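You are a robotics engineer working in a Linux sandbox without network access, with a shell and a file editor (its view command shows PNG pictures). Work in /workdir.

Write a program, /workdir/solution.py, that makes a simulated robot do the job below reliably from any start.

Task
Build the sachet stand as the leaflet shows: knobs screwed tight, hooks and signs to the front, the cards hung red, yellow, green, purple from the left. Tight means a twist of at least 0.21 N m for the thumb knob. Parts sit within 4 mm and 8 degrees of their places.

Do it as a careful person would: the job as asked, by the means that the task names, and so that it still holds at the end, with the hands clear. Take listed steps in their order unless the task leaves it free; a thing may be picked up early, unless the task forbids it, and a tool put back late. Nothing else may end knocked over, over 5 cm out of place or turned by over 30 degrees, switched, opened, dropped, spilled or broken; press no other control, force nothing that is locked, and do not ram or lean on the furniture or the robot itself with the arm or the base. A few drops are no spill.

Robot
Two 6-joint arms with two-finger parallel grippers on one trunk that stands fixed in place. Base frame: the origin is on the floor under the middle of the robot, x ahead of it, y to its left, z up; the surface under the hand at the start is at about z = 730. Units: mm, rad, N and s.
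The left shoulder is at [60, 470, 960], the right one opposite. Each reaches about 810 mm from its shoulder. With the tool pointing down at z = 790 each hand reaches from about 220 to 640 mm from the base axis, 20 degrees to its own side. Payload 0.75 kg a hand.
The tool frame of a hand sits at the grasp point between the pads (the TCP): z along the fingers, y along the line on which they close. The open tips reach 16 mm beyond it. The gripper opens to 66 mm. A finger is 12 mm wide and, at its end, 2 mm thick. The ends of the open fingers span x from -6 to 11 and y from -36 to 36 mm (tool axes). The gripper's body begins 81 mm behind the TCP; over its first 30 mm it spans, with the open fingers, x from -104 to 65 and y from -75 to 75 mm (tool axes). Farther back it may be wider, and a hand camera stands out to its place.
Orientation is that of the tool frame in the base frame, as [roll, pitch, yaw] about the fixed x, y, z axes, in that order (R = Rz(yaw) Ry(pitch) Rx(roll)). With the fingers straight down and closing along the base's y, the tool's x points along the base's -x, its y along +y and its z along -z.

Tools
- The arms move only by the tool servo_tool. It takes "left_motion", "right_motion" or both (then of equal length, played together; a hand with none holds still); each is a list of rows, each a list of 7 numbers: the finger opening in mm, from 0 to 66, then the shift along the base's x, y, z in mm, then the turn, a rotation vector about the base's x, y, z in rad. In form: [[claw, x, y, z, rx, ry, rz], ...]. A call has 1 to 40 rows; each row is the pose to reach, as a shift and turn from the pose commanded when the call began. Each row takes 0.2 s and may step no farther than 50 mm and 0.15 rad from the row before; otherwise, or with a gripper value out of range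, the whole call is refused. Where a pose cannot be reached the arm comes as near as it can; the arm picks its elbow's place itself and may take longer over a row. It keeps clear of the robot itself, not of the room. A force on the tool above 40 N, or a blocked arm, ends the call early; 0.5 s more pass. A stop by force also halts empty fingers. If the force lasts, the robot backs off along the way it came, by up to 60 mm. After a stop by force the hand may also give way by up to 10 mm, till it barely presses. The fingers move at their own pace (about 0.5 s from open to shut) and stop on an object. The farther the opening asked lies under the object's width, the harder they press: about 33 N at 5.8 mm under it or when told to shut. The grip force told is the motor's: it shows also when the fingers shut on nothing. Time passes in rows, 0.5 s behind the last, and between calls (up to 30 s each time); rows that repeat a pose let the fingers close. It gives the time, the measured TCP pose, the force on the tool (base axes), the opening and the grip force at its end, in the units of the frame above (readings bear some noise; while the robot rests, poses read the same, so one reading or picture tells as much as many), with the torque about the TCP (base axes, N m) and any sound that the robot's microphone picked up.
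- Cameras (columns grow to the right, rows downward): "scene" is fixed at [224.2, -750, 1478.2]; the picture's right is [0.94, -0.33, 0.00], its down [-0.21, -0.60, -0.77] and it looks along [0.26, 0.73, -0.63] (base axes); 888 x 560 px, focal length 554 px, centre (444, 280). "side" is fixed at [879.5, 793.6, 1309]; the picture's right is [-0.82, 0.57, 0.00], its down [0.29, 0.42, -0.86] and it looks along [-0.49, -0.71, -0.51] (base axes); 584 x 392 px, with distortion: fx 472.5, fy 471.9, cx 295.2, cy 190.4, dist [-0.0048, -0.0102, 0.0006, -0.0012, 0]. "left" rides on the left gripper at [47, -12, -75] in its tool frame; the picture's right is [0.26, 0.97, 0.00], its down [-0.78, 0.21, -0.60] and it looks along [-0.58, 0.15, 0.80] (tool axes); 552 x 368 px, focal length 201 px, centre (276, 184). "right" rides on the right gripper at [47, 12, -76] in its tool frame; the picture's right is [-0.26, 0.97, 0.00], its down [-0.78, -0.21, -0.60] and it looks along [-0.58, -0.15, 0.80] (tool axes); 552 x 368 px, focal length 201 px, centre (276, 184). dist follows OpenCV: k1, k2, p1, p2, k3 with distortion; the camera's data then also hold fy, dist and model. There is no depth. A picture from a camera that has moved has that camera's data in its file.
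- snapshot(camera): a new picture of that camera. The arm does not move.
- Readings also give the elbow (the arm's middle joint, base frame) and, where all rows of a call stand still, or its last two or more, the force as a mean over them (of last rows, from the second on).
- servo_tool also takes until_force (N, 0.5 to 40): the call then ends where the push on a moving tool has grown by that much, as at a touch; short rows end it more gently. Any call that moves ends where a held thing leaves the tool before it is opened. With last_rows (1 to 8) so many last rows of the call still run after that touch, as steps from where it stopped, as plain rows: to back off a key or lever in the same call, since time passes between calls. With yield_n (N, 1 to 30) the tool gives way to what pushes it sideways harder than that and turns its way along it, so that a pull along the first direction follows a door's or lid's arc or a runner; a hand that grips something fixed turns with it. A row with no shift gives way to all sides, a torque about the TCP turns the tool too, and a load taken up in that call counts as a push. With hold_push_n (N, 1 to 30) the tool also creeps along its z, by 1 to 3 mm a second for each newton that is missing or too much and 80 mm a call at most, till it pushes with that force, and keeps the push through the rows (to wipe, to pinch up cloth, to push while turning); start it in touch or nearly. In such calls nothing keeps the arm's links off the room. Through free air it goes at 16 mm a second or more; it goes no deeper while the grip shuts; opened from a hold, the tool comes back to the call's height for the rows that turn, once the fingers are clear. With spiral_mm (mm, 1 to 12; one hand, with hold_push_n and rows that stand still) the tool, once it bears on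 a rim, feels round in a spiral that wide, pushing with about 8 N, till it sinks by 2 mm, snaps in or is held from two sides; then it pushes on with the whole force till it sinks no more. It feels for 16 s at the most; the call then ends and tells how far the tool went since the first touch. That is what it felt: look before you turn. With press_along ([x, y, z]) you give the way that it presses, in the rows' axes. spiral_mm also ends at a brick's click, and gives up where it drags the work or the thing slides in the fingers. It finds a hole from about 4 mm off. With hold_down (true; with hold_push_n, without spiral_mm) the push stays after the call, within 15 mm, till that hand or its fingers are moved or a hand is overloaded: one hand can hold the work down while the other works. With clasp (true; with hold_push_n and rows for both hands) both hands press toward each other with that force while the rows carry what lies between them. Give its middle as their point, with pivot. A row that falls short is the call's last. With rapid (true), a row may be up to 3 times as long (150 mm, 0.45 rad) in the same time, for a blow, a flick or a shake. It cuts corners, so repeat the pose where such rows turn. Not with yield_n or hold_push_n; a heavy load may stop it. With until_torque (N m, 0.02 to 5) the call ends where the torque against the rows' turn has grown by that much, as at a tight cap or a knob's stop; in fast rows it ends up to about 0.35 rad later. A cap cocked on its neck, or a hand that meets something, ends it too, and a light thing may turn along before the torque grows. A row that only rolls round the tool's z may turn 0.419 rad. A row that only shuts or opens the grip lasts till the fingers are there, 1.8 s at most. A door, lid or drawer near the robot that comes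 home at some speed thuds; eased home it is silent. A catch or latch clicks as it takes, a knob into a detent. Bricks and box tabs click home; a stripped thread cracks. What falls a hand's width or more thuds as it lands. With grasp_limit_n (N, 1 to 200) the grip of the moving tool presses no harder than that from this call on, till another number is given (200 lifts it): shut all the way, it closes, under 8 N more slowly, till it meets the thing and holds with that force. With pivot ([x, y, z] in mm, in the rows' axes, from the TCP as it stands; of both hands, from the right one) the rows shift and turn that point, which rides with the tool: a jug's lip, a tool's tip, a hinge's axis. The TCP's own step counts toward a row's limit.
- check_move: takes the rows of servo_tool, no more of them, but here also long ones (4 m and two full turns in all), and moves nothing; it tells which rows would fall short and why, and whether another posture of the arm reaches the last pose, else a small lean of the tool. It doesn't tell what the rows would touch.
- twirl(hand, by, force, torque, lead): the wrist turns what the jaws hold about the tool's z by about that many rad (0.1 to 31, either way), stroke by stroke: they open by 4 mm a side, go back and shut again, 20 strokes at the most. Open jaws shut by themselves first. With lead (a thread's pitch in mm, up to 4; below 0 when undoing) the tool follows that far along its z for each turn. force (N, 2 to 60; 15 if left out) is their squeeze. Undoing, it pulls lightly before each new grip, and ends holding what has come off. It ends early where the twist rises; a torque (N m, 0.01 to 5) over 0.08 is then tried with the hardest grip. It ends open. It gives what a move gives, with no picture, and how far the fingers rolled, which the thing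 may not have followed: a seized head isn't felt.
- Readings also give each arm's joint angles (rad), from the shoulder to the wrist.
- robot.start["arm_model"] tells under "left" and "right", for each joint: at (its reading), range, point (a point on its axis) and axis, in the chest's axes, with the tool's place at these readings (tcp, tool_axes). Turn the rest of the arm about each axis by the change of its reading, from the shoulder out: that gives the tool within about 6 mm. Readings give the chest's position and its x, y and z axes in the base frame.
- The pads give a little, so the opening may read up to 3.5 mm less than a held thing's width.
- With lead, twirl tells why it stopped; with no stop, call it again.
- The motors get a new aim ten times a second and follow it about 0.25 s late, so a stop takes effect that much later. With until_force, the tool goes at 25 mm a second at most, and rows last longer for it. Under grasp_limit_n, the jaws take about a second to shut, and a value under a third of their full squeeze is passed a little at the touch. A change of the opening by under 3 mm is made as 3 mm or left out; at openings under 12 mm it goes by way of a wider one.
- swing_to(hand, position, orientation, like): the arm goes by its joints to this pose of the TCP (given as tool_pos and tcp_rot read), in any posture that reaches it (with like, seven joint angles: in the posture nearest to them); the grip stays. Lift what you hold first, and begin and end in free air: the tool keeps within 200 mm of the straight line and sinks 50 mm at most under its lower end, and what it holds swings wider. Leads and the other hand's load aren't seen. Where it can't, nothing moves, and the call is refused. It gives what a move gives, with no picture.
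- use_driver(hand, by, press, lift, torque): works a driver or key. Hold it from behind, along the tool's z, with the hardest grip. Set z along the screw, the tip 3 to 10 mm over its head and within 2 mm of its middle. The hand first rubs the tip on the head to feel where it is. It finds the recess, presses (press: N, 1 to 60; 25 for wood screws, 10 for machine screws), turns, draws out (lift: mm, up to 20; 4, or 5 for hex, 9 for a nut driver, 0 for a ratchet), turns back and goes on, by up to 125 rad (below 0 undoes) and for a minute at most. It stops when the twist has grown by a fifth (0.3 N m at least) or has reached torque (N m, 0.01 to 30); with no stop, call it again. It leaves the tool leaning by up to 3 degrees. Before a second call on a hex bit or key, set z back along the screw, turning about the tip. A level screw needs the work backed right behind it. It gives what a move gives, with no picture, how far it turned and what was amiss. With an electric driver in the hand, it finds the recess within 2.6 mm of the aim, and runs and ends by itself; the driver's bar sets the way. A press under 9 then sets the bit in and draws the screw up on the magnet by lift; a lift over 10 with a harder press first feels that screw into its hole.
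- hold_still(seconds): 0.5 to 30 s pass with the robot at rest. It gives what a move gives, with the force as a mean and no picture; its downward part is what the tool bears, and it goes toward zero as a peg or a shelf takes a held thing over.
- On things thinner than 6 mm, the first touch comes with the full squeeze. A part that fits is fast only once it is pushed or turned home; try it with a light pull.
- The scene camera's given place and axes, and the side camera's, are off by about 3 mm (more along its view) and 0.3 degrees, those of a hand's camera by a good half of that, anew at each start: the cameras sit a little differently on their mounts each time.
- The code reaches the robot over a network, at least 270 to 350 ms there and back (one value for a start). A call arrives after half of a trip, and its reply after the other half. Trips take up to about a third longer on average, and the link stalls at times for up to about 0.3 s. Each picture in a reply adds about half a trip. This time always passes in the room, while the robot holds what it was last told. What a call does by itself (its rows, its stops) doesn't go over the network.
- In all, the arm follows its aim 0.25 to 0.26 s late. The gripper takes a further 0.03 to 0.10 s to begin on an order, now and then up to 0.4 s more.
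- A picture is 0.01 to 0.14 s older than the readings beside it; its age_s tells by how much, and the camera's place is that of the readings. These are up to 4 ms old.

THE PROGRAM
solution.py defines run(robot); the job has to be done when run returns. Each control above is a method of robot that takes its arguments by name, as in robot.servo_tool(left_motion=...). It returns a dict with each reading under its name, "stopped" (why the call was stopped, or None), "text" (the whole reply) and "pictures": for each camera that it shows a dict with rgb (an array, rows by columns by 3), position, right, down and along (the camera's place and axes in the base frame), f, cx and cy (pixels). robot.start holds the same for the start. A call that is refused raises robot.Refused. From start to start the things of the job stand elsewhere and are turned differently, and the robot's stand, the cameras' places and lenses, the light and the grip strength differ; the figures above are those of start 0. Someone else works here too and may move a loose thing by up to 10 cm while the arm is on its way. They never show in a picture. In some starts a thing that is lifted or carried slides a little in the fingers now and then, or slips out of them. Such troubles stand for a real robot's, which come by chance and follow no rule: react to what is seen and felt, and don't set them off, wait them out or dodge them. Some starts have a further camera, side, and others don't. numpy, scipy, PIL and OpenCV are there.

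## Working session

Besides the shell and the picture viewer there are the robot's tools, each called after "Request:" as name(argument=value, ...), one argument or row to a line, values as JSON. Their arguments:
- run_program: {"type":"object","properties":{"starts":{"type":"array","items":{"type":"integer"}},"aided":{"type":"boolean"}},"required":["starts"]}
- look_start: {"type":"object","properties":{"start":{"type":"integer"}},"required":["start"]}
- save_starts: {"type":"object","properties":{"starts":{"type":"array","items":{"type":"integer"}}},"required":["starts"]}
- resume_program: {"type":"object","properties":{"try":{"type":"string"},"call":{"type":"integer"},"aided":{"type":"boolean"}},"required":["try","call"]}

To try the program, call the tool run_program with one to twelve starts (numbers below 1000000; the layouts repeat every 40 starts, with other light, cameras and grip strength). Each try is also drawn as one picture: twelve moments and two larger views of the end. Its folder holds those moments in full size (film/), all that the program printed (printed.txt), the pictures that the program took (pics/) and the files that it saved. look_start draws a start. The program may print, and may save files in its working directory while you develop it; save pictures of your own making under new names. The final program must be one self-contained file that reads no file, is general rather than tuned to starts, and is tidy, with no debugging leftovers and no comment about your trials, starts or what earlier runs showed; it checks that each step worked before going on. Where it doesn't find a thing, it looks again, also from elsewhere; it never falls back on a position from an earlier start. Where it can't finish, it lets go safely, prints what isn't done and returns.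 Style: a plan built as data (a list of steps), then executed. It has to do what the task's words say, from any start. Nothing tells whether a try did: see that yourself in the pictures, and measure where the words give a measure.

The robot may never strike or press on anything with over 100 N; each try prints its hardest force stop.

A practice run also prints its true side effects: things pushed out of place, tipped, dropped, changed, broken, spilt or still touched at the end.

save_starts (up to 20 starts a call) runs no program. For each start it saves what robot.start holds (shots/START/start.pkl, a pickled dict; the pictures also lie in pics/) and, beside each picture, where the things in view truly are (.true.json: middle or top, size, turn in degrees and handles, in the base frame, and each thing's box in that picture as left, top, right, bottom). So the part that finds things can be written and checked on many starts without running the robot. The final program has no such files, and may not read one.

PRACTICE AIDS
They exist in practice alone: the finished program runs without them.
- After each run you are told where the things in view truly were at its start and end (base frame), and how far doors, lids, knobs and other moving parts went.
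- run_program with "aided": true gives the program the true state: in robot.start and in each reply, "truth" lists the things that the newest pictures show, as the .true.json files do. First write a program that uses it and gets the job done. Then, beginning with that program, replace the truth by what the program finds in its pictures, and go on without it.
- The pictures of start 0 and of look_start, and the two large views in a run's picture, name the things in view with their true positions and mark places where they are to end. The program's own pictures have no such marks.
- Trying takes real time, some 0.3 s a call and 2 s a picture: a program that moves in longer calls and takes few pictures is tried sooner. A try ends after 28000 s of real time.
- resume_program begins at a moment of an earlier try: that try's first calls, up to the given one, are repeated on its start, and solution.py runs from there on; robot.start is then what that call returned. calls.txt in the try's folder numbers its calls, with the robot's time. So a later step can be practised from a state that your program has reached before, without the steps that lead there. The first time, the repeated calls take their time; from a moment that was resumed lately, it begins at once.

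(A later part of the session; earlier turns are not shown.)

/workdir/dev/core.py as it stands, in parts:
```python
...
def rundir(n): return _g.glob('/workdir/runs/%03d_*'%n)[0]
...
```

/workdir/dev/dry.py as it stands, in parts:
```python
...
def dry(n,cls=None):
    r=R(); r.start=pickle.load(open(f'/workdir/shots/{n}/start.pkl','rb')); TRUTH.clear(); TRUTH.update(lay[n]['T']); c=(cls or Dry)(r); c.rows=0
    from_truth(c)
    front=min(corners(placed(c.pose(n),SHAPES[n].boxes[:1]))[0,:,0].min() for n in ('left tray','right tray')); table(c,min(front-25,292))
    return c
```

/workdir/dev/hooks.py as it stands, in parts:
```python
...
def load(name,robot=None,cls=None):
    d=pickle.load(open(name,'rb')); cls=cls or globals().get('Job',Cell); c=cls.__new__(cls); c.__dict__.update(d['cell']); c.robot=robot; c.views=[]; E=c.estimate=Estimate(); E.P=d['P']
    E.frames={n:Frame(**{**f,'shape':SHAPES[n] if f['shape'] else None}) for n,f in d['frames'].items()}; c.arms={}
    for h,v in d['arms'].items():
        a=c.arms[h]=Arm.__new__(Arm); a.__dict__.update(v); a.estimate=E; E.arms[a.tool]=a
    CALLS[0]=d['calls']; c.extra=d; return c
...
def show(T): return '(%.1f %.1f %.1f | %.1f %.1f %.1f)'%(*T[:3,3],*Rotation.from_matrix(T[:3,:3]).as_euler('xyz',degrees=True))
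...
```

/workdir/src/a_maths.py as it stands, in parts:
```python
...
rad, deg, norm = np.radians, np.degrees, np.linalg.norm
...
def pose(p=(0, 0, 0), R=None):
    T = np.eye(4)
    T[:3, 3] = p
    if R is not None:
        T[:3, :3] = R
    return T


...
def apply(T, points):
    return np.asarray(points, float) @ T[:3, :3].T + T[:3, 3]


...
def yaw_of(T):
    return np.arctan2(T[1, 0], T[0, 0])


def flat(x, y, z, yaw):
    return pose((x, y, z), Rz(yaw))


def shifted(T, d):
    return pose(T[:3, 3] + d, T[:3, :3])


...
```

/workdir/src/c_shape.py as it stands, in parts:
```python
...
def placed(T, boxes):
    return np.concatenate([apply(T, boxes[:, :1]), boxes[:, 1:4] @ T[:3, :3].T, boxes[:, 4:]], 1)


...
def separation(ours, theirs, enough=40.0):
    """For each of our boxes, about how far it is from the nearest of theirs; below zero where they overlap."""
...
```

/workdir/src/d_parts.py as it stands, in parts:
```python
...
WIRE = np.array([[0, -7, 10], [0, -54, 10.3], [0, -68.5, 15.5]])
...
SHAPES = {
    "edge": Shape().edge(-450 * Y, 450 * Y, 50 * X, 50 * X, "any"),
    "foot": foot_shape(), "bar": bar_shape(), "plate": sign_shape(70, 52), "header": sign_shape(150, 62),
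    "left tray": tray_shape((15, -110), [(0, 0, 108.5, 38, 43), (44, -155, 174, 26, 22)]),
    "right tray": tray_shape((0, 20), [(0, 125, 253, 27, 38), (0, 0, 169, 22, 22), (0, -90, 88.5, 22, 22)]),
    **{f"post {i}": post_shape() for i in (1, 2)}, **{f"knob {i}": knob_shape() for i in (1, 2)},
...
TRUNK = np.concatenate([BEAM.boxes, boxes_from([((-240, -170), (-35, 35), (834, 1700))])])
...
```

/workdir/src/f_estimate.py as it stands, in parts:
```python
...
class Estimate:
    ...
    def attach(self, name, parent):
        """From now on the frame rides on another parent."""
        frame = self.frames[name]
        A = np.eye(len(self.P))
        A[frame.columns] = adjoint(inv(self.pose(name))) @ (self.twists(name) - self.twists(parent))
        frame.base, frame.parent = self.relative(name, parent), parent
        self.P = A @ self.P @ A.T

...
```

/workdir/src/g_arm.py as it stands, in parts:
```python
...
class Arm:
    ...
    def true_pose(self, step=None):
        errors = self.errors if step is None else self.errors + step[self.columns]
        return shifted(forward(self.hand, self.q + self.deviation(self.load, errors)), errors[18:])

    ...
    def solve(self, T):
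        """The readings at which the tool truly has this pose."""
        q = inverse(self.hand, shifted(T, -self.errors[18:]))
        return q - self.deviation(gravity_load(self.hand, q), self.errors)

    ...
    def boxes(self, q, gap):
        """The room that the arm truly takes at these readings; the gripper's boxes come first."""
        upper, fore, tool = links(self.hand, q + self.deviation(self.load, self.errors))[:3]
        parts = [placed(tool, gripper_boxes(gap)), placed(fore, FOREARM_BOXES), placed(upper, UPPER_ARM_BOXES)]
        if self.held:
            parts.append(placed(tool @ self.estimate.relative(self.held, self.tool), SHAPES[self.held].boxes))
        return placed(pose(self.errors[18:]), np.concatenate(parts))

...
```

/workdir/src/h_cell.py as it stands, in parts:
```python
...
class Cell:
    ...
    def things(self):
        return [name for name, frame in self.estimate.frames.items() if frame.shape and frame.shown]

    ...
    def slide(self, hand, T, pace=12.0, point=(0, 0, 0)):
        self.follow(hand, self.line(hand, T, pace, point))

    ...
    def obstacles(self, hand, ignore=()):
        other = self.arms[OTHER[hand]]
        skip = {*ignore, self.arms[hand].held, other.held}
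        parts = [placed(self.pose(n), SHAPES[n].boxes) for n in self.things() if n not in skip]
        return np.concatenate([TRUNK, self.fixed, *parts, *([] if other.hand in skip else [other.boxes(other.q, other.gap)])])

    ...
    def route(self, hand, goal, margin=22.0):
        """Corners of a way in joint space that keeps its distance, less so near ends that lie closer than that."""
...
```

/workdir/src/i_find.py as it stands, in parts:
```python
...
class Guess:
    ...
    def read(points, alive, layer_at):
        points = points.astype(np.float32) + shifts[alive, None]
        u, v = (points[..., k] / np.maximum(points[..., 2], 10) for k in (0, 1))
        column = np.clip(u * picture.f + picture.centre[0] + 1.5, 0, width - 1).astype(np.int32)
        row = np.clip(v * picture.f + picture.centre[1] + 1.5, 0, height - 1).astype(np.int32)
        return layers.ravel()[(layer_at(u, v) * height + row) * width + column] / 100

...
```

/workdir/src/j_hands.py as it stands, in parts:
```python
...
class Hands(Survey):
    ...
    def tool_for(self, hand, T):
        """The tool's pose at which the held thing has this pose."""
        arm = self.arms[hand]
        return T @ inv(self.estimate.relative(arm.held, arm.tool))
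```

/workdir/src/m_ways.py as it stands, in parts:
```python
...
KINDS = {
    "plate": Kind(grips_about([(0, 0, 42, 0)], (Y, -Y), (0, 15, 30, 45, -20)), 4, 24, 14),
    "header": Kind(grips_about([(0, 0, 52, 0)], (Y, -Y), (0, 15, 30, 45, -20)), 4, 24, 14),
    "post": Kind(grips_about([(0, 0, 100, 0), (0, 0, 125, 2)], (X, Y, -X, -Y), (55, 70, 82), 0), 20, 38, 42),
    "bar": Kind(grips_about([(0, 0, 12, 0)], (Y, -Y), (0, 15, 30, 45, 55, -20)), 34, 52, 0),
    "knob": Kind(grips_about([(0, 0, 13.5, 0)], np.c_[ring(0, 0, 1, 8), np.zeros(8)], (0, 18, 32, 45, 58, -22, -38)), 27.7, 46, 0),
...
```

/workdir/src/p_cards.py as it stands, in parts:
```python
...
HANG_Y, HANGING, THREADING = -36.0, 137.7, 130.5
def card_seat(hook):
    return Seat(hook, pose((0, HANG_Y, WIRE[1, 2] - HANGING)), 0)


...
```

```bash
cd /workdir; cat src/m_ways.py src/n_bar.py src/o_knobs.py src/p_cards.py src/z_job.py; cat build.py L; cat dev/hooks.py
```

```text
# ---------------------------------------------------------------- how each part is held and where it may go

def grips_about(points, closings, leans, toll=0.08):
    """Grips with their costs. The fingers lean about the line on which they close; above zero the camera is on top."""
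    return [(toll * abs(lean) + 3 * (lean < 0) + extra, grip_at(np.array(point, float), closing, turn(rad(lean) * closing) @ -Z))
            for *point, extra in points for closing in closings for lean in leans]


@dataclass
class Kind:
    grips: list
    width: float
    opening: float
    snug: float


KINDS = {
    "plate": Kind(grips_about([(0, 0, 42, 0)], (Y, -Y), (0, 15, 30, 45, -20)), 4, 24, 14),
    "header": Kind(grips_about([(0, 0, 52, 0)], (Y, -Y), (0, 15, 30, 45, -20)), 4, 24, 14),
    "post": Kind(grips_about([(0, 0, 100, 0), (0, 0, 125, 2)], (X, Y, -X, -Y), (55, 70, 82), 0), 20, 38, 42),
    "bar": Kind(grips_about([(0, 0, 12, 0)], (Y, -Y), (0, 15, 30, 45, 55, -20)), 34, 52, 0),
    "knob": Kind(grips_about([(0, 0, 13.5, 0)], np.c_[ring(0, 0, 1, 8), np.zeros(8)], (0, 18, 32, 45, 58, -22, -38)), 27.7, 46, 0),
    "hook": Kind(grips_about([(0, 0, 14, 0)], (X, -X), (0, 15, 30, 42, -20)), 14, 28, 12),
    "card": Kind(grips_about([(-13, 0, 145, 0), (13, 0, 145, 0)], (Y, -Y), (0, 20, 40)), 1.5, 20, 30)}


def socket_seats(side):
    return [Seat("foot", flat(*SOCKETS[side], 8, k * np.pi / 2), 42, (10, 10, 0), (2, 2), (1.5, 1.5), (4, 4), (2, 2)) for k in range(4)]


def hole_seat(on, x, y, z):
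    return Seat(on, pose((x, y, z)), 12, (3.5, 3.5, -12), (2, 2), (0.3, 0.3), (0.5, 0.5), (2, 2), dip=4)


PLATE_SEAT = Seat("foot", pose((0, HOLDER_Y, 8)), 10.5, (35, 0, 0), (3, 0), (2.5, 0), (6, 0), (0, 6))


class Ways(Seating):
    def fitness(self, name, T, ignore=()):
        """The strain of each hand and grip on a part that has this pose."""
        kind, out = KINDS[kind_of(name)], {}
        for hand in HANDS:
            if norm(T[:3, 3] - shoulder(hand)) > 900:
                continue
            obstacles = self.obstacles(hand, [name, OTHER[hand], *ignore])
            for number, (_, grip) in enumerate(kind.grips):
                cost, tool = 0.0, T @ grip
                for share, P in ((1, tool), (0.3, backed(tool, 50)), (0.3, shifted(tool, (kind.snug + 20) * Z))):
                    cost += share * self.strain(hand, P, kind.opening, obstacles) if cost < np.inf else 0
                if cost < np.inf:
                    out[hand, number] = cost
        return out

    def way_for(self, name, goals, relays=(), shunned=()):
        """The cheapest row of (hand, grip, seat) that takes a part to one of its goals, by way of relays where need be."""
        grips, seats = KINDS[kind_of(name)].grips, [None, *goals, *relays]
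        fits = {0: {k: cost + 10 * shunned.count(k) for k, cost in self.fitness(name, self.pose(name)).items()}}
        best, frontier = (np.inf, None), {0: (0.0, [])}
        for legs in range(3):
            reached = {}
            for j, seat in enumerate(seats[1:], 1):
                for i, (cost, way) in frontier.items():
                    if cost + 10 * (j > len(goals)) >= best[0] or i == j:
                        continue
                    if j not in fits:
                        fits[j] = self.fitness(name, seat.frame(self.estimate))
                    for (hand, number), strain in fits[j].items():
                        total = cost + fits[i].get((hand, number), np.inf) + strain + grips[number][0] + seat.toll
                        leg = [*way, (hand, number, seat)]
                        if j <= len(goals) and total < best[0] and seat.accepts(grips[number][1]):
                            best = total, leg
                        elif j > len(goals) and total + 10 < reached.get(j, (np.inf,))[0]:
                            reached[j] = total + 10, leg
            frontier = reached
        if best[1] is None:
            raise Trouble(f"no hand can take the {name} to its place")
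        return best


# ---------------------------------------------------------------- the cross bar

STUD_LENGTH = STUD_TOP - POST_LENGTH


class Studs(Seat):
    """The bar's seat on the two studs as they stand; the hole that is its leading corner lies right over its stud."""

    def frame(self, estimate):
        foot = estimate.pose("foot")
        tops = sorted((apply(estimate.relative(f"post {i}", "foot"), (0, 0, STUD_TOP)) for i in (1, 2)), key=lambda p: p[0])
        R = Rz(np.arctan2(*(tops[1] - tops[0])[1::-1]))
        return foot @ pose(np.r_[tops[int(self.corner[0] > 0)][:2], self.place[2, 3]] - R @ self.corner, R)


def stud_seat(x, tilt=2.5):
    return Studs("foot", pose((0, SOCKETS[0][1], 8 + POST_LENGTH)), STUD_LENGTH, (x, 0, 0), (tilt, 0), rub=(6, 6), dip=4)


class BarWork(Ways):
    def lay_bar(self, hand, seat):
        """Threads the bar on one stud, then on the other, and lowers it. It pivots in the fingers, which the camera sees."""
        self.travel(hand, self.tool_for(hand, seat.frame(self.estimate) @ seat.approach(18)))
        ends = [x for x, _ in SOCKETS[::-1]]
        for attempt in range(12):
            threaded = [x for x in ends if self.sunk(hand, stud_seat(x)) > 4.5]
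            if len(threaded) == 2:
                self.press_in(hand, stud_seat(ends[0], 0))
                self.watch(hand, ["foot"], ())
                if min(self.sunk(hand, stud_seat(x)) for x in ends) > STUD_LENGTH - 5:
                    return self.rest(hand)
                continue
            seat = stud_seat(-threaded[0], -3.5) if threaded else stud_seat(ends[0])
            free = [f"post {i}" for i in (1, 2) if all(self.estimate.relative(f"post {i}", "foot")[0, 3] * x < 0 for x in threaded)]
            if attempt:
                self.slide(hand, self.tool_for(hand, seat.frame(self.estimate) @ seat.approach(8)), 4)
            self.hover(hand, seat, 4, ["foot", "plate", *free])
            self.feel_in(hand, seat)
            self.watch(hand, ["foot"], ("scene",))
        raise Trouble("the bar does not go onto the studs")


# ---------------------------------------------------------------- the knobs

PITCH, LEAD_IN, THREAD, TIGHT, TWIST_RATE = 1.25, 5.0, 6.9, 0.42, 0.75


def knob_seats(post):
    return [Seat(post, flat(0, 0, STUD_TOP - LEAD_IN, k * np.pi / 4), LEAD_IN, rub=(3.5, 3.5), press=3, dip=3, force=5) for k in range(8)]


class KnobWork(BarWork):
    def knob_gap(self, name):
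        return self.estimate.relative(name, "bar")[2, 3] - BAR_THICKNESS

    def straddle(self, name):
        """Puts the fingers of the better placed hand round a knob, on its axis and with the wrist wound back."""
        frame = self.estimate.frames[name]
        frame.base = frame.base @ pose(R=Rotation.align_vectors([self.pose(name)[2, :3]], [Z])[0].as_matrix())
        height = 20.0 - self.knob_gap(name)
        options = []
        for hand in HANDS:
            obstacles = self.obstacles(hand, [name, OTHER[hand]])
            for grip in (pose((0, 0, height), Rz(k * np.pi / 4) @ DOWN) for k in range(8)):
                q = self.arms[hand].solve(self.pose(name) @ grip)
                options.append((self.strain(hand, self.pose(name) @ grip, 42, obstacles) + 40 * abs(SIDE[hand] * q[5] + 2.42), hand, grip))
        cost, hand, grip = min(options, key=lambda option: option[0])
        if cost == np.inf:
            raise Trouble(f"no hand can turn the {name}")
        self.park(OTHER[hand])
        self.reach_for(hand, name, grip, 42)
        return hand

    def screw(self, name):
        """Spins a knob down in long strokes of the wrist, then tightens it in short steps to a measured twist."""
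        hand = self.straddle(name)
        arm = self.arms[hand]
        start, wound = arm.q[5], lambda: SIDE[hand] * (arm.q[5] - start)
        room = (HIGHEST[5] - 0.12 - SIDE[hand] * start) // (np.pi / 4) * np.pi / 4
        for stroke in range(16):
            if not 24 < self.fingers(hand, 0) < 31:
                raise Trouble(f"the fingers did not close on the {name}")
            free = min((self.knob_gap(name) - 0.55) / PITCH * 2 * np.pi, THREAD / PITCH * 2 * np.pi - stroke * room)
            if free > 0.5:
                self.roll(hand, min(free, room), until_torque=0.2)
            for _ in range(30):
                if arm.twist >= TIGHT or wound() > room - 0.07:
                    break
                self.roll(hand, min(np.clip((TIGHT + 0.05 - abs(arm.twist)) / TWIST_RATE, 0.04, 0.39), room - wound()))
            twist = arm.twist
            if twist > 0.15:
                self.roll(hand, -twist / STIFFNESS[5] * 1000)
            self.fingers(hand, 42)
            if twist >= TIGHT:
                self.slide(hand, backed(arm.true_pose(), 45))
                return hand
            self.roll(hand, -np.round(wound() / (np.pi / 4)) * np.pi / 4)
            self.estimate.loosen(name, spread(0.1, 0.1, 1.2, 10))
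            self.look(hand, [name, "bar"])
        raise Trouble(f"the {name} does not get tight")


# ---------------------------------------------------------------- the cards

HANG_Y, HANGING, THREADING = -36.0, 137.7, 130.5


def card_seat(hook):
    return Seat(hook, pose((0, HANG_Y, WIRE[1, 2] - HANGING)), 0)


class CardWork(KnobWork):
    def hang(self, hand, seat):
        """Runs the card's hole along the wire from its tip, then lowers the card until it nearly hangs."""
        def tool(y, rise=0.0):
            hook = self.pose(seat.on)
            hole = apply(hook, (0, y, np.interp(y, WIRE[::-1, 1], WIRE[::-1, 2])))
            return self.tool_for(hand, flat(*hole[:2], hole[2] - THREADING + rise, yaw_of(self.pose("bar"))))

        marks, point = self.near(seat.on, 200), self.held_point(hand, (0, 0, THREADING))
        self.travel(hand, tool(WIRE[2, 1] - 28))
        self.watch(hand, marks)
        self.slide(hand, tool(WIRE[2, 1] - 9), 6)
        self.watch(hand, marks, ())
        self.settle(hand, tool(WIRE[2, 1] - 9), tolerance(1.8, 4, 3, axis=self.pose("bar")[:3, 1]), point, 3)
        ways = [self.arms[hand].solve(tool(y)) for y in np.linspace(WIRE[2, 1] - 4, HANG_Y, 9)]
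        self.follow(hand, ways)
        self.watch(hand, marks)
        self.settle(hand, tool(HANG_Y, THREADING - HANGING + 1.5), tolerance(1.5, 2.5, 3), point, 2)


HEADER_SEAT = Seat("bar", pose((0, SLOT_Y, 4)), 10, (75, 0, 0), (1.5, 0), (2.5, 0), (6, 0), (0, 8))


class Job(CardWork):
    def bring(self, name, goals, relays=()):
        kind, shunned = KINDS[kind_of(name)], []
        for attempt in range(4):
            _, way = self.way_for(name, goals, relays, shunned)
            hand, number, seat = way[0]
            self.park(OTHER[hand])
            self.take(hand, name, kind.grips[number][1], kind.opening, kind.width)
            self.lift(hand, kind.snug, 25)
            {"bar": self.lay_bar, "card": self.hang}.get(kind_of(name), self.insert)(hand, seat)
            self.let_go(hand, seat.on, kind.opening, 45)
            self.look(hand, self.near(name, 200))
            if len(way) == 1:
                return seat
"""python3 build.py            -> final solution.py
   python3 build.py dev/x.py   -> solution.py with the dev hooks and that experiment appended"""
import sys,glob
src=''.join(open(f).read() for f in sorted(glob.glob('/workdir/src/[a-z]_*.py')))
if len(sys.argv)>1: src+='\n\n'+open('/workdir/dev/hooks.py').read()+''.join('\n\n'+open(f).read() for f in sys.argv[1:] if f!='-')
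compile(src,'solution.py','exec'); open('/workdir/solution.py','w').write(src); print(len(src.split('\n')),'lines')
#!/bin/bash
d=$(ls -d /workdir/runs/* | tail -${2:-1} | head -1); echo $d; tail -${1:-60} $d/log.txt | cut -c1-230; tail -5 $d/printed.txt
# ======== dev hooks
import pickle,time,os,json,sys
np.set_printoptions(precision=2,suppress=True,linewidth=200)
CALLS=[0]; T0=time.time(); LOG=[]; CLOCK=[0]; TRUTH={}; SAVE=[True]
class Spy:
    def __init__(s,r): s._r=r; s.start=r.start; s.Refused=r.Refused; s._truth(r.start)
    def _truth(s,r):
        t2={}
        for t in r.get('truth') or []: t2.setdefault(t['name'],[]).append(t)
        TRUTH.update(t2)
    def __getattr__(s,n):
        def f(**k):
            CALLS[0]+=1; r=getattr(s._r,n)(**k); CLOCK[0]=r.get('clock',CLOCK[0]); s._truth(r)
            odd=[l for l in r['text'].split('\n') if not l.startswith(('left_','right_','left joints','right joints','clock','chest','taken','picture','truth','stops so far')) and l.strip()]
            if n!='snapshot' and (r['stopped'] or odd): say('  <%s> %s'%(n,(r['stopped'] or ' / '.join(odd)).replace('; the commanded pose is now the measured one','').replace('stopped in row','row')[:200]),*[o[-42:] for o in odd if 'first touch' in o])
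            return r
        return f
def say(*a): print('[%d %.0f]'%(CALLS[0],CLOCK[0]),*a,flush=True,**({'file':open('log.txt','a')} if SAVE[0] else {}))
def short(n): return n.replace(' card','').replace('left tray','LT').replace('right tray','RT').replace('hook ','h').replace('post ','p').replace('knob ','k')
def overlay(E,pic,names,step=None,k=2,gain=1.3):
    im=np.clip(255*(pic.rgb[:,:,::-1]/255.)**(1/gain),0,255).astype('uint8'); im=cv2.resize(im,None,fx=k,fy=k,interpolation=cv2.INTER_CUBIC)
    eye=inv(E.pose(pic.name,step))
    for n in names:
        s=E.sighting(pic,n,step)
        for (u,v),o in zip(pic.project(apply(eye@E.pose(n,step),s.points)),s.outline):
            cv2.circle(im,(int(round(((u+.5)*k-.5)*16)),int(round(((v+.5)*k-.5)*16))),int(8*min(k,1.6)),(0,255,0) if o else (0,255,255),-1,cv2.LINE_AA,4)
    return im
def dump(cell,name,**extra):
    robot,cell.robot=cell.robot,None
    shapes={n:f.shape for n,f in cell.estimate.frames.items()}
    for f in cell.estimate.frames.values(): f.shape=bool(f.shape)
    frames=cell.estimate.frames; cell.estimate.frames={n:dict(f.__dict__) for n,f in frames.items()}
    d=dict(cell={k:v for k,v in cell.__dict__.items() if k not in('arms','estimate','views')},P=cell.estimate.P,frames=cell.estimate.frames,arms={h:{k:v for k,v in a.__dict__.items() if k!='estimate'} for h,a in cell.arms.items()},calls=CALLS[0],**extra)
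    pickle.dump(d,open(name,'wb'))
    cell.estimate.frames=frames; cell.robot=robot
    for n,f in frames.items(): f.shape=shapes[n]
def load(name,robot=None,cls=None):
    d=pickle.load(open(name,'rb')); cls=cls or globals().get('Job',Cell); c=cls.__new__(cls); c.__dict__.update(d['cell']); c.robot=robot; c.views=[]; E=c.estimate=Estimate(); E.P=d['P']
    E.frames={n:Frame(**{**f,'shape':SHAPES[n] if f['shape'] else None}) for n,f in d['frames'].items()}; c.arms={}
    for h,v in d['arms'].items():
        a=c.arms[h]=Arm.__new__(Arm); a.__dict__.update(v); a.estimate=E; E.arms[a.tool]=a
    CALLS[0]=d['calls']; c.extra=d; return c
_look,_picture=Cell.look,Cell.picture
def picture_(s,camera,data):
    p=_picture(s,camera,data); p.data={k:v for k,v in data.items()}; p.call=CALLS[0]; return p
def look_(s,camera,names,picture=None,**k):
    picture=picture or s.snap(camera); t=time.process_time(); tag='%04d_%s'%(picture.call,camera)
    if SAVE[0]:
        os.makedirs('o',exist_ok=True)
        while os.path.exists(f'o/{tag}.jpg'): tag+='x'
        dump(s,f'o/{tag}.pkl',data={k:v for k,v in picture.data.items() if k!='rgb'},names=list(names),camera=camera,call=picture.call)
    fit=_look(s,camera,names,picture,**k)
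    say('  look',camera,'z%.1f'%fit.surprise,' '.join('%s:%d/%d'%(short(n),100*fit.support[n],fit.counts[n]) for n in fit.counts if fit.counts[n]>4),'(%.1fs)'%(time.process_time()-t))
    if SAVE[0]: cv2.imwrite(f'o/{tag}.jpg',overlay(s.estimate,picture,names),[1,88])
    return fit
Cell.look,Cell.picture=look_,picture_
def show(T): return '(%.1f %.1f %.1f | %.1f %.1f %.1f)'%(*T[:3,3],*Rotation.from_matrix(T[:3,:3]).as_euler('xyz',degrees=True))
def from_truth(cell):
    E=cell.estimate; T=TRUTH; put=lambda n,p,b,s: E.put(n,p,b,s,SHAPES[n])
    fl=lambda t,z=TABLE: flat(*t['centre'][:2],z,rad(t['yaw']))
    put('foot',None,fl(T['sachet stand foot'][0]),spread(1,.05,.1,.6))
    P=T['square post']; L=flat(*np.mean([p['centre'][:2] for p in P],0),TABLE,rad(P[0]['yaw']))
    put('left tray',None,L,spread(1,.05,.1,.6)); put('right tray',None,fl(T['spice header'][0]),spread(1,.05,.1,.6))
    for i,x in ((1,-35),(2,35)): put(f'post {i}','left tray',pose((x,0,8)),spread(.4,.5,.1,1))
    for i in range(4): put(f'hook {i+1}','left tray',pose((-30+48*i,-155,22),Rx(rad(3))),spread(.4,1.5,.4,2))
    for i,t in enumerate(T['thumb knob']): put(f'knob {i+1}','left tray',inv(L)@fl(t,TABLE+8),spread(1,.1,.1,2))
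    t=T['cross bar'][0]; put('bar','left tray',inv(L)@fl(t,t['centre'][2]-7),spread(1,.5,.5,.6))
    put('plate','right tray',pose((0,-90,8)),spread(.4,1,.1,.5)); put('header','right tray',pose((0,0,8)),spread(.4,1,.1,.3))
    for c,x in (('green',-96),('red',-32),('purple',32),('yellow',96)): put(c+' card','right tray',pose((x,125,8)),spread(.5,1,.1,1))
```

```bash
cd /workdir; cat dev/x2.py dev/x10.py dev/x12.py dev/dry.py dev/core.py dev/surv.py
```

```text
def st(c,h,t):
    a=c.arms[h]; say(t,show(a.true_pose()),'gap %.1f sq %.0f'%(a.gap,a.squeeze),'F',a.force,'c-q',deg(inverse(h,a.command)-a.q-a.lead(a.q)))
def begin(robot):
    robot=Spy(robot); c=Job(robot); from_truth(c)
    for cam,d in robot.start['pictures'].items():
        c.look(cam,[n for n in c.things() if cam in HANDS or 'hook' not in n],c.picture(cam,d))
    return c
def best_grip(c,h,name,grips,gap):
    a=c.arms[h]; out=[]
    for G in grips:
        q=a.solve(c.pose(name)@G)
        if joint_room(q)>0.1: out.append((min(joint_room(q),.4)+c.clearance(h,[q],c.obstacles(h,[name]),gap)[0]/50-.05*abs(q[5]),G))
    return max(out,key=lambda x:x[0])[1]
def table(c,edge):
    c.edge=edge; back=max(corners(placed(c.pose(n),SHAPES[n].boxes[:1]))[0,:,0].max() for n in ('left tray','right tray'))
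    c.fixed=boxes_from([((edge,1200),(-1500,1500),(TABLE-60,TABLE)),((back+40,1200),(-450,350),(TABLE,1020))])
def trace(name,after):
    f=getattr(Job,name)
    def g(s,*a,**k):
        r=f(s,*a,**k); after(s,r,*a,**k); return r
    setattr(Job,name,g)
from itertools import groupby
trace('plan_drag',lambda c,p,*a: say('foot',show(c.pose('foot')),p and [(k,len(list(v))-1) for k,v in groupby(x[0] for x in p)]))
trace('pull',lambda c,r,hand,socket,grip,states: (say('wanted',states[-1][:2],deg(states[-1][2])), st(c,hand,'pulled')))
def resume(robot,run,tag='end'):
    import glob
    d=glob.glob('/workdir/runs/%03d_*'%run)[0]
    f=(glob.glob(f'{d}/{tag}.pkl')+sorted(glob.glob(f'{d}/o/{tag}_*.pkl')))[0]
    c=load(f,Spy(robot))
    for a in c.arms.values():
        if a.friction.shape[1]==2:
            a.friction, a.friction_doubt = USUAL_FRICTION.copy(), np.array([np.diag(d ** 2) for d in FRICTION_DOUBT]); a.doubt_sag(0 if a.in_step else 1)
    return c
def finish(c,name='end'):
    c.call('hold_still',seconds=.5); dump(c,name+'.pkl'); say('saved',name)
def rel(c,name,to,seat,t=''):
    D=inv(seat)@c.estimate.relative(name,to); C=c.estimate.doubt(name,to); s=np.sqrt(np.diag(C))
    say(t,name,'off',D[:3,3].round(1),deg(rotvec(D[:3,:3])).round(1),'sd',s[:3].round(1),deg(s[3:]).round(1))
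def choose(c,h,name,grips,poses,gap,ign=()):
    obs=c.obstacles(h,[name,OTHER[h],*ign]); sc=[k+sum(c.strain(h,P@G,gap,obs) for P in poses) for k,G in grips]
    say('grip scores',np.round(sc,1)); return grips[int(np.argmin(sc))][1]
def leaned(point,closing,leans,w=.1):
    out=[]
    for s in (1,-1):
        for l in leans: out.append((w*abs(l),grip_at(np.array(point,float),s*closing,turn(rad(l)*closing)@-Z)))
    return out
_follow=Cell.follow
JL=[False]
def follow_(s,hand,path,**k):
    a=s.arms[hand]; q0=a.q.copy(); f0=np.c_[a.lead(path[-1]),a.lead(path[-1],1)-a.lead(path[-1])]; cm=a.commands(path); r=_follow(s,hand,path,**k)
    if SAVE[0]: pickle.dump((hand,q0,path[-1],cm[0][-1],cm[1],a.q,True,a.in_step,len(path)),open('moves.pkl','ab'))
    if JL[0]:
        f=lambda v:' '.join('%5.2f'%x if abs(x)<9.9 else '%5.0f'%x for x in deg(v))
        say('want',f(path[-1]-q0),'| miss',f(a.q-path[-1]),'| ctr',f(f0[:,0]),'| play',f(f0[:,1]))
    return r
Cell.follow=follow_
def sstate(c,h,seat):
    name=c.arms[h].held; C=c.estimate.doubt(name,seat.on,seat.corner)
    f=lambda v:' '.join('%.1f'%x for x in v)
    return '[%s | %s] sd %s Fz %.0f'%(f(c.offset(name,seat)-seat.depth*Z),f(deg(rotvec((inv(seat.frame(c.estimate))@c.pose(name))[:3,:3]))),f(np.sqrt(np.diag(C)[:3])),c.arms[h].force[2])
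for nm in ('hover','feel_in','push_home'): trace(nm,lambda c,r,h,seat,*a,nm=nm,**k: say(nm,sstate(c,h,seat)))
trace('take',lambda c,r,h,name,*a,**k: st(c,h,'took '+name))
def trial(c,h,seat,off,hover=5):
    if c.sunk(h,seat)>-4: c.lift(h,c.sunk(h,seat))
    c.hover(h,seat,hover,None,off); c.feel_in(h,seat); say('TRIAL',off,'IN' if c.press_in(h,seat) else 'out')
PLATE=Seat('foot',pose((0,HOLDER_Y,8)),10.5,(35,0,0),(3,0),(2.5,0),(6,0),(0,6))
def choose2(c,h,name,grips,places,gap,lift=0):
    obs=c.obstacles(h,[OTHER[h]]); obs2=c.obstacles(h,[OTHER[h],name]); best=[]
    for k,G in grips:
        s=k+c.strain(h,c.pose(name)@G,gap,obs)
        if s<np.inf: best+=[(s+c.strain(h,P@G,gap,obs2)+.5*c.strain(h,shifted(P,lift*Z)@G,gap,obs2),i,G) for i,P in enumerate(places)]
    best.sort(key=lambda b:b[0]); say('grips',[(round(float(b[0]),1),b[1],int(angle_between(b[2][:3,2],-Z)),int(b[2][2,3])) for b in best[:5]]); return best[0][1:]

_urge=Cell.urge
def urge_(s,hand,path,extra=0.0):
    a=s.arms[hand]; T0=a.true_pose(); W=a.pose_at(path[-1]); r=_urge(s,hand,path,extra)
    if JL[0]: say('urge want',difference(T0,W)[0].round(1),'got',difference(T0,a.true_pose())[0].round(1),deg(difference(W,a.true_pose())[1]).round(1),'F',a.force.round())
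    return r
Cell.urge=urge_


trace('way_for',lambda c,r,name,*a,**k: say('way',name,round(r[0],1),[(h,n,int(angle_between(KINDS[kind_of(name)].grips[n][1][:3,2],-Z)),s.on,s.place[:2,3].round()) for h,n,s in r[1]]))
def truth_of(c,name):
    key={'post':'square post','hook':'display hook','knob':'thumb knob','bar':'cross bar','plate':'sachet price plate','header':'spice header','foot':'sachet stand foot'}.get(name.split()[0]) or {'red':'chilli','yellow':'turmeric','green':'mint','purple':'masala'}[name.split()[0]]+' sachet card'
    if key not in TRUTH: return None
    b=corners(SHAPES[name].boxes).reshape(-1,3); m=apply(c.pose(name),(b.min(0)+b.max(0))/2)
    t=min(TRUTH[key],key=lambda t:norm(np.array(t['centre'])-m)); return 'truth %s yaw %d tilt %d est %s'%(t['centre'],t['yaw'],t['tilt'],m.round(1))
trace('bring',lambda c,seat,name,*a,**k: (rel(c,name,seat.on,seat.place,'DONE'),say(truth_of(c,name))))
trace('roll',lambda c,r,h,ang,**k: say('roll %.0f q6 %.0f twist %.2f'%(deg(ang),deg(c.arms[h].q[5]),c.arms[h].twist)))
def run(robot):
    c=resume(robot,35,'h3'); E=c.estimate
    for i in (2,1):
        c.bring(f'hook {i}',[hole_seat('bar',HOOK_HOLES[i-1],HOOK_Y,14)],[hole_seat('bar',x,HOOK_Y,14) for x in HOOK_HOLES[:i-1]]); finish(c,f'h{i}')
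    for i,col in enumerate(COLOURS):
        c.bring(col+' card',[card_seat(f'hook {i+1}')]); finish(c,col)
    c.bring('header',[HEADER_SEAT])
    finish(c)
KEYS={'post':'square post','hook':'display hook','knob':'thumb knob','bar':'cross bar','plate':'sachet price plate','header':'spice header','foot':'sachet stand foot','red':'chilli sachet card','yellow':'turmeric sachet card','green':'mint sachet card','purple':'masala sachet card'}
def report(c):
    import glob
    T=pickle.load(open('/workdir/dev/layouts.pkl','rb')); f=c.pose('foot')[:2,3]; p=c.pose('header')[:2,3]
    n=min(range(40),key=lambda n:norm(np.array(T[n]['T']['sachet stand foot'][0]['centre'][:2])-f)+norm(np.array(T[n]['T']['spice header'][0]['centre'][:2])-p)); T=T[n]['T']
    ds={}
    for name in c.things():
        if name.split()[0] in KEYS:
            mid=apply(c.pose(name),middle_of(name)); tr=min(T[KEYS[name.split()[0]]],key=lambda t:norm(mid-t['centre']))
            ds[name]=(mid-tr['centre'],0 if 'knob' in name else deg(wrap(yaw_of(c.pose(name))-rad(tr['yaw']))),angle_between(c.pose(name)[:3,2],Z)-tr['tilt'])
    say('LAYOUT',n,'edge %.0f'%c.edge,' '.join('%s:%.0f/%.0f/%.0f'%(short(k),norm(d),y,t) for k,(d,y,t) in ds.items() if norm(d)>7 or abs(y)>3 or abs(t)>6 or k=='foot'),'cpu %.0f'%time.process_time())
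_decide=Job.decide
def decide_(s,name,guesses,enough):
    J=[]; j=Job.judge
    def judge(name,g):
        v=j(s,name,g); J.append(v); return v
    s.judge=judge
    try: r=_decide(s,name,guesses,enough)
    finally: del s.judge
    J.sort(key=lambda v:-v.sum()); say('  decide',name,r[1],len(J),*[v.round(1) for v in J[:2]]); return r
Job.decide=decide_
def run(robot):
    robot=Spy(robot); c=Job(robot)
    try: c.survey()
    finally:
        for v in c.views: cv2.imwrite(f'final_{v.name}.jpg',overlay(c.estimate,v,c.things(),k=1))
    report(c); dump(c,'end.pkl')
# kinematic dry run: no physics, no pictures
exec(open('/workdir/dev/core.py').read()); exec(open('/workdir/dev/x2.py').read())
lay=pickle.load(open('/workdir/dev/layouts.pkl','rb'))
class R:
    class Refused(Exception): pass
VERB=[False]; _say=say
def say(*a):
    if VERB[0]: _say(*a)
class Dry(Job):
    def call(s,control,**k): return {'stopped':None,'text':''}
    def follow(s,hand,path,free=True,**k):
        a=s.arms[hand]; s.rows+=len(path)+6; a.q=np.array(path[-1]); a.load=gravity_load(hand,a.q); a.command=forward(hand,a.q)
    urge=lambda s,hand,path,*a: s.follow(hand,path)
    def send(s,*a,**k): return None
    def regain_step(s,hand): s.arms[hand].in_step=True
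    def fingers(s,hand,opening,**k):
        a=s.arms[hand]; a.opening=opening; a.gap=opening if opening else 31; return a.gap
    def look(s,camera,names,*a,**k): return Fit(None,None,0,dict.fromkeys(names,1.0),dict.fromkeys(names,100))
def dry(n,cls=None):
    r=R(); r.start=pickle.load(open(f'/workdir/shots/{n}/start.pkl','rb')); TRUTH.clear(); TRUTH.update(lay[n]['T']); c=(cls or Dry)(r); c.rows=0
    from_truth(c)
    front=min(corners(placed(c.pose(n),SHAPES[n].boxes[:1]))[0,:,0].min() for n in ('left tray','right tray')); table(c,min(front-25,292))
    return c
import glob as _g
exec(compile(''.join(open(f).read() for f in sorted(_g.glob('/workdir/src/[a-z]_*.py')))+'\n'+open('/workdir/dev/hooks.py').read(),'core','exec'))
SAVE[0]=False
def grid(ims,cols,out):
    h=max(i.shape[0] for i in ims); w=max(i.shape[1] for i in ims); M=np.zeros((-(-len(ims)//cols)*h,cols*w,3),np.uint8)
    for k,i in enumerate(ims): M[k//cols*h:k//cols*h+i.shape[0],k%cols*w:k%cols*w+i.shape[1]]=i
    cv2.imwrite(out,M)
def label(im,t): cv2.putText(im,t,(3,14),0,0.5,(0,255,255),1); return im
def rundir(n): return _g.glob('/workdir/runs/%03d_*'%n)[0]
def replay(n,tag):
    d=rundir(n); c=load(_g.glob(f'{d}/o/{tag}*.pkl')[0]); x=c.extra
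    f=_g.glob(f"{d}/pics/{x['call']:03d}_{x['camera']}.png")[0]
    data=dict(x['data'],rgb=cv2.imread(f)[:,:,::-1].copy())
    return c,c.picture(x['camera'],data),x['names']
exec(open('/workdir/dev/dry.py').read())
class Off(Job):
    def show_pic(s,run,n,tag):
        f=_g.glob(f'/workdir/runs/{run:03d}_start{n}/o/{tag}*.pkl')[0]; d=pickle.load(open(f,'rb'))
        for h in HANDS: s.arms[h].note(d['arms'][h]['q']); s.arms[h].gap=d['arms'][h]['gap']
        return s.picture(d['camera'],dict(d['data'],rgb=cv2.imread(f[:-3]+'png')[:,:,::-1].copy()))
def fresh(n,cls=Off):
    r=R(); r.start=pickle.load(open(f'/workdir/shots/{n}/start.pkl','rb')); return cls(r),r.start
def true_poses(n):
    c=dry(n); return {k:c.pose(k) for k in c.things()}
def err(c,name,tp):
    m=middle_of(name); return '%4.1f/%4.1f'%(norm((apply(c.pose(name),m)-apply(tp[name],m))[:2]),abs(deg(wrap(yaw_of(c.pose(name))-yaw_of(tp[name])))))
```

View /workdir/start0/pics/000_scene.png

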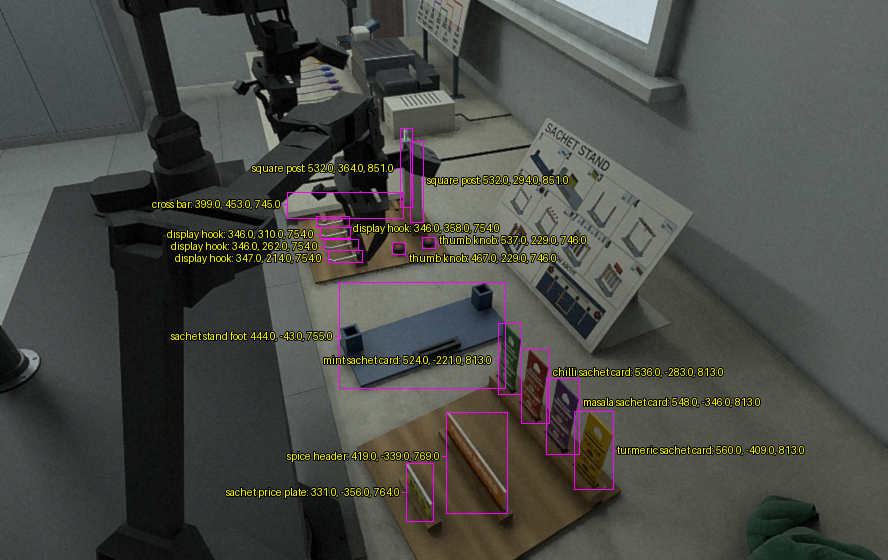

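```bash
cd /workdir; ls runs/036*/ runs/036*/o | tail -30; grep -v "  look " runs/036*/log.txt | tail -22 | cut -c1-220; cat > /tmp/t1.py <<'E'
exec(open('/workdir/dev/dry.py').read())
import glob
c=load(sorted(glob.glob(rundir(36)+'/o/09*_right.pkl'))[-1],None,Dry); c.rows=0
for n in c.things(): print(n,c.estimate.frames[n].parent,show(c.pose(n)))
for h,a in c.arms.items(): print(h,a.held,show(a.true_pose()))
E
python3 /tmp/t1.py
```

```text
0919_left.jpg
0919_left.pkl
0926_left.jpg
0926_left.pkl
0929_left.jpg
0929_left.pkl
0933_right.jpg
0933_right.pkl
0935_right.jpg
0935_right.pkl
0943_right.jpg
0943_right.pkl
0944_scene.jpg
0944_scene.pkl
0945_side.jpg
0945_side.pkl
0947_right.jpg
0947_right.pkl
0949_right.jpg
0949_right.pkl
0950_scene.jpg
0950_scene.pkl
0951_side.jpg
0951_side.pkl
0955_right.jpg
0955_right.pkl
0958_right.jpg
0958_right.pkl
0960_right.jpg
0960_right.pkl
[877 1988] took hook 2 (378.8 314.0 769.6 | 178.2 -2.4 -0.5) gap 13.9 sq 33 F [ 0.2 -1.9 -0.5] c-q [ 0.14 -0.18  0.02 -0.19  0.12  0.62]
[890 2014] hover [-1.0 -0.6 5.4 | -0.6 2.1 -0.2] sd 0.4 0.2 0.6 Fz 4
[891 2022] feel_in [-0.6 -0.1 -3.9 | -0.5 2.0 -0.6] sd 0.8 0.8 1.0 Fz 7
[892 2025] push_home [1.0 -1.3 -13.9 | -0.4 0.4 -0.3] sd 1.3 1.3 1.5 Fz 5
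[897 2032] DONE hook 2 off [ 0.9 -0.4  2.8] [ 0.7 -0.1 -0. ] sd [0.4 0.2 1.1] [0.9 1.  0.3]
[897 2032] truth [315.0, 30.0, 954.0] yaw -85 tilt 4 est [312.7  29.5 958. ]
[898 2035] saved h2
[898 2035] way hook 1 1.4 [('left', 5, 0, 'bar', array([-93.,  -7.]))]
[906 2058] took hook 1 (384.6 362.2 771.1 | -178.8 2.6 179.3) gap 13.9 sq 33 F [-0.3 -2.4  1. ] c-q [ 0.16 -0.02  0.15 -0.1  -0.27  0.68]
[922 2089] hover [-0.5 0.2 4.6 | -1.9 1.3 -0.3] sd 0.7 0.6 0.9 Fz -1
[923 2096] feel_in [0.6 -0.2 -6.9 | -1.8 1.2 -0.2] sd 1.0 1.0 1.1 Fz 0
[924 2099] push_home [1.1 0.9 -13.4 | -0.0 -0.2 -0.3] sd 1.4 1.4 1.4 Fz 18
[929 2106] DONE hook 1 off [ 0.7 -1.  -0.8] [ 1.1 -0.5  1.1] sd [0.4 0.2 1.1] [1.  1.  0.2]
[929 2106] truth [310.0, 92.0, 954.0] yaw -85 tilt 4 est [307.5  90.9 954.2]
[930 2108] saved h1
[930 2108] way red card 8.7 [('right', 8, 40, 'hook 1', array([  0., -36.]))]
[938 2128] took red card (565.4 -303.7 885.4 | -179.3 -39.7 89.4) gap 1.7 sq 32 F [ 2.  -0.7  0.5] c-q [ 0.    0.04 -0.13 -0.06  0.18  0.07]
[955 2164] DONE red card off [ 1.5 -6.8  3.5] [-2.7 -1.1 -1. ] sd [1.6 1.9 1.5] [1.6 1.6 1.5]
[955 2164] truth [305.0, 91.0, 897.0] yaw -86 tilt 1 est [302.   91.1 901.9]
[956 2166] saved red
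[956 2166] way yellow card 5.2 [('right', 8, 40, 'hook 2', array([  0., -36.]))]
[966 2189] took yellow card (565.4 -430.4 884.7 | -179.6 -40.6 90.8) gap 1.7 sq 33 F [-10.7   2.2   1.2] c-q [ 0.01 -0.02  0.09 -0.   -0.15 -0.28]
foot None (324.3 -0.3 730.2 | -0.2 -0.0 -85.5)
left tray None (537.9 329.2 729.9 | 0.1 0.0 -90.7)
right tray None (439.4 -317.3 729.9 | 0.1 -0.0 -89.6)
post 1 bar (343.4 136.3 738.3 | -0.1 0.0 -86.5)
post 2 bar (364.2 -132.3 738.7 | -0.1 -0.1 -86.0)
hook 1 bar (338.7 93.9 952.7 | 2.7 0.7 -84.7)
hook 2 bar (343.5 31.6 953.1 | 1.9 -0.7 -85.2)
hook 3 bar (349.7 -30.1 953.1 | 3.6 0.5 -85.8)
hook 4 bar (353.2 -92.2 952.5 | 2.6 -2.6 -86.3)
knob 1 post 2 (362.4 -130.7 952.9 | 0.1 -0.6 -134.7)
knob 2 bar (343.0 135.7 952.8 | -0.2 0.5 95.1)
bar foot (353.4 2.3 938.3 | -0.4 0.1 -85.7)
plate foot (277.8 -4.2 738.0 | -0.2 -0.4 -85.3)
header right tray (439.2 -317.5 737.9 | 0.1 0.2 -89.2)
green card right tray (563.9 -220.3 738.0 | -0.5 -0.1 -90.0)
red card hook 1 (302.0 90.6 826.9 | -0.0 -0.4 -85.8)
purple card right tray (564.7 -348.4 738.0 | -0.7 0.6 -90.0)
yellow card right tray (564.8 -412.3 738.1 | -0.0 0.2 -88.9)
left None (260.3 401.4 1059.7 | -179.8 -0.1 179.9)
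right None (563.6 -447.4 901.7 | -179.3 -40.4 90.7)
```

```bash
cd /workdir; cat >> /tmp/t1.py <<'E'
hand='right'; arm=c.arms[hand]; name='yellow card'; kind=KINDS['card']; grip=kind.grips[8][1]
c.slide(hand,c.pose(name)@grip); arm.gap=1.7; c.estimate.attach(name,arm.tool); arm.held=name
c.slide(hand,shifted(arm.true_pose(),55*Z))
seat=card_seat('hook 2')
def tool(y, rise=0.0):
    hook = c.pose(seat.on)
    hole = apply(hook, (0, y, np.interp(y, WIRE[::-1, 1], WIRE[::-1, 2])))
    return c.tool_for(hand, flat(*hole[:2], hole[2] - THREADING + rise, yaw_of(c.pose("bar"))))
T=tool(WIRE[2,1]-28); print(show(T)); q=arm.solve(T); print(deg(q),deg(arm.q))
obs=c.obstacles(hand); B=arm.boxes(q,1.7); print(separation(B,obs).round(1))
for n in c.things():
    if n!=name: print(n,separation(B,placed(c.pose(n),SHAPES[n].boxes)).min().round(1),end='; ')
print('trunk',separation(B,TRUNK).round(1)); print('fixed',separation(B,c.fixed).round(1))
print(separation(arm.boxes(arm.q,1.7),obs).round(1))
import time; t=time.time()
try: print(c.route(hand,q))
except Trouble as e: print(e)
print(time.time()-t)
E
python3 /tmp/t1.py | tail -12
```

```text
purple card right tray (564.7 -348.4 738.0 | -0.7 0.6 -90.0)
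yellow card right tray (564.8 -412.3 738.1 | -0.0 0.2 -88.9)
left None (260.3 401.4 1059.7 | -179.8 -0.1 179.9)
right None (563.6 -447.4 901.7 | -179.3 -40.4 90.7)
(248.2 5.6 982.1 | -180.0 -40.0 94.3)
[ 59.91  10.93 100.48  38.02  37.19 122.13] [-11.27  35.1   70.19  43.11  84.19  68.57]
[28.  33.6 38.7 39.3 40.  23.7 24.7 26.1 28.7 40.  40.  40.  40.  40.  40.  40.  40.  25.3]
foot 40.0; left tray 40.0; right tray 40.0; post 1 40.0; post 2 40.0; hook 1 40.0; hook 2 23.7; hook 3 26.1; hook 4 40.0; knob 1 40.0; knob 2 40.0; bar 40.0; plate 40.0; header 40.0; green card 40.0; red card 40.0; purple card 40.0; trunk [40. 40. 40. 40. 40. 40. 40. 40. 40. 40. 40. 40. 40. 40. 40. 40. 40. 40.]
fixed [40. 40. 40. 40. 40. 40. 40. 40. 40. 40. 40. 40. 40. 40. 40. 40. 40. 40.]
[40.  40.  40.  40.  40.  40.  40.  40.  40.  40.  14.5 40.  40.  40.  40.  40.  40.  20.8]
no clear way for the right arm
5.216351270675659
```

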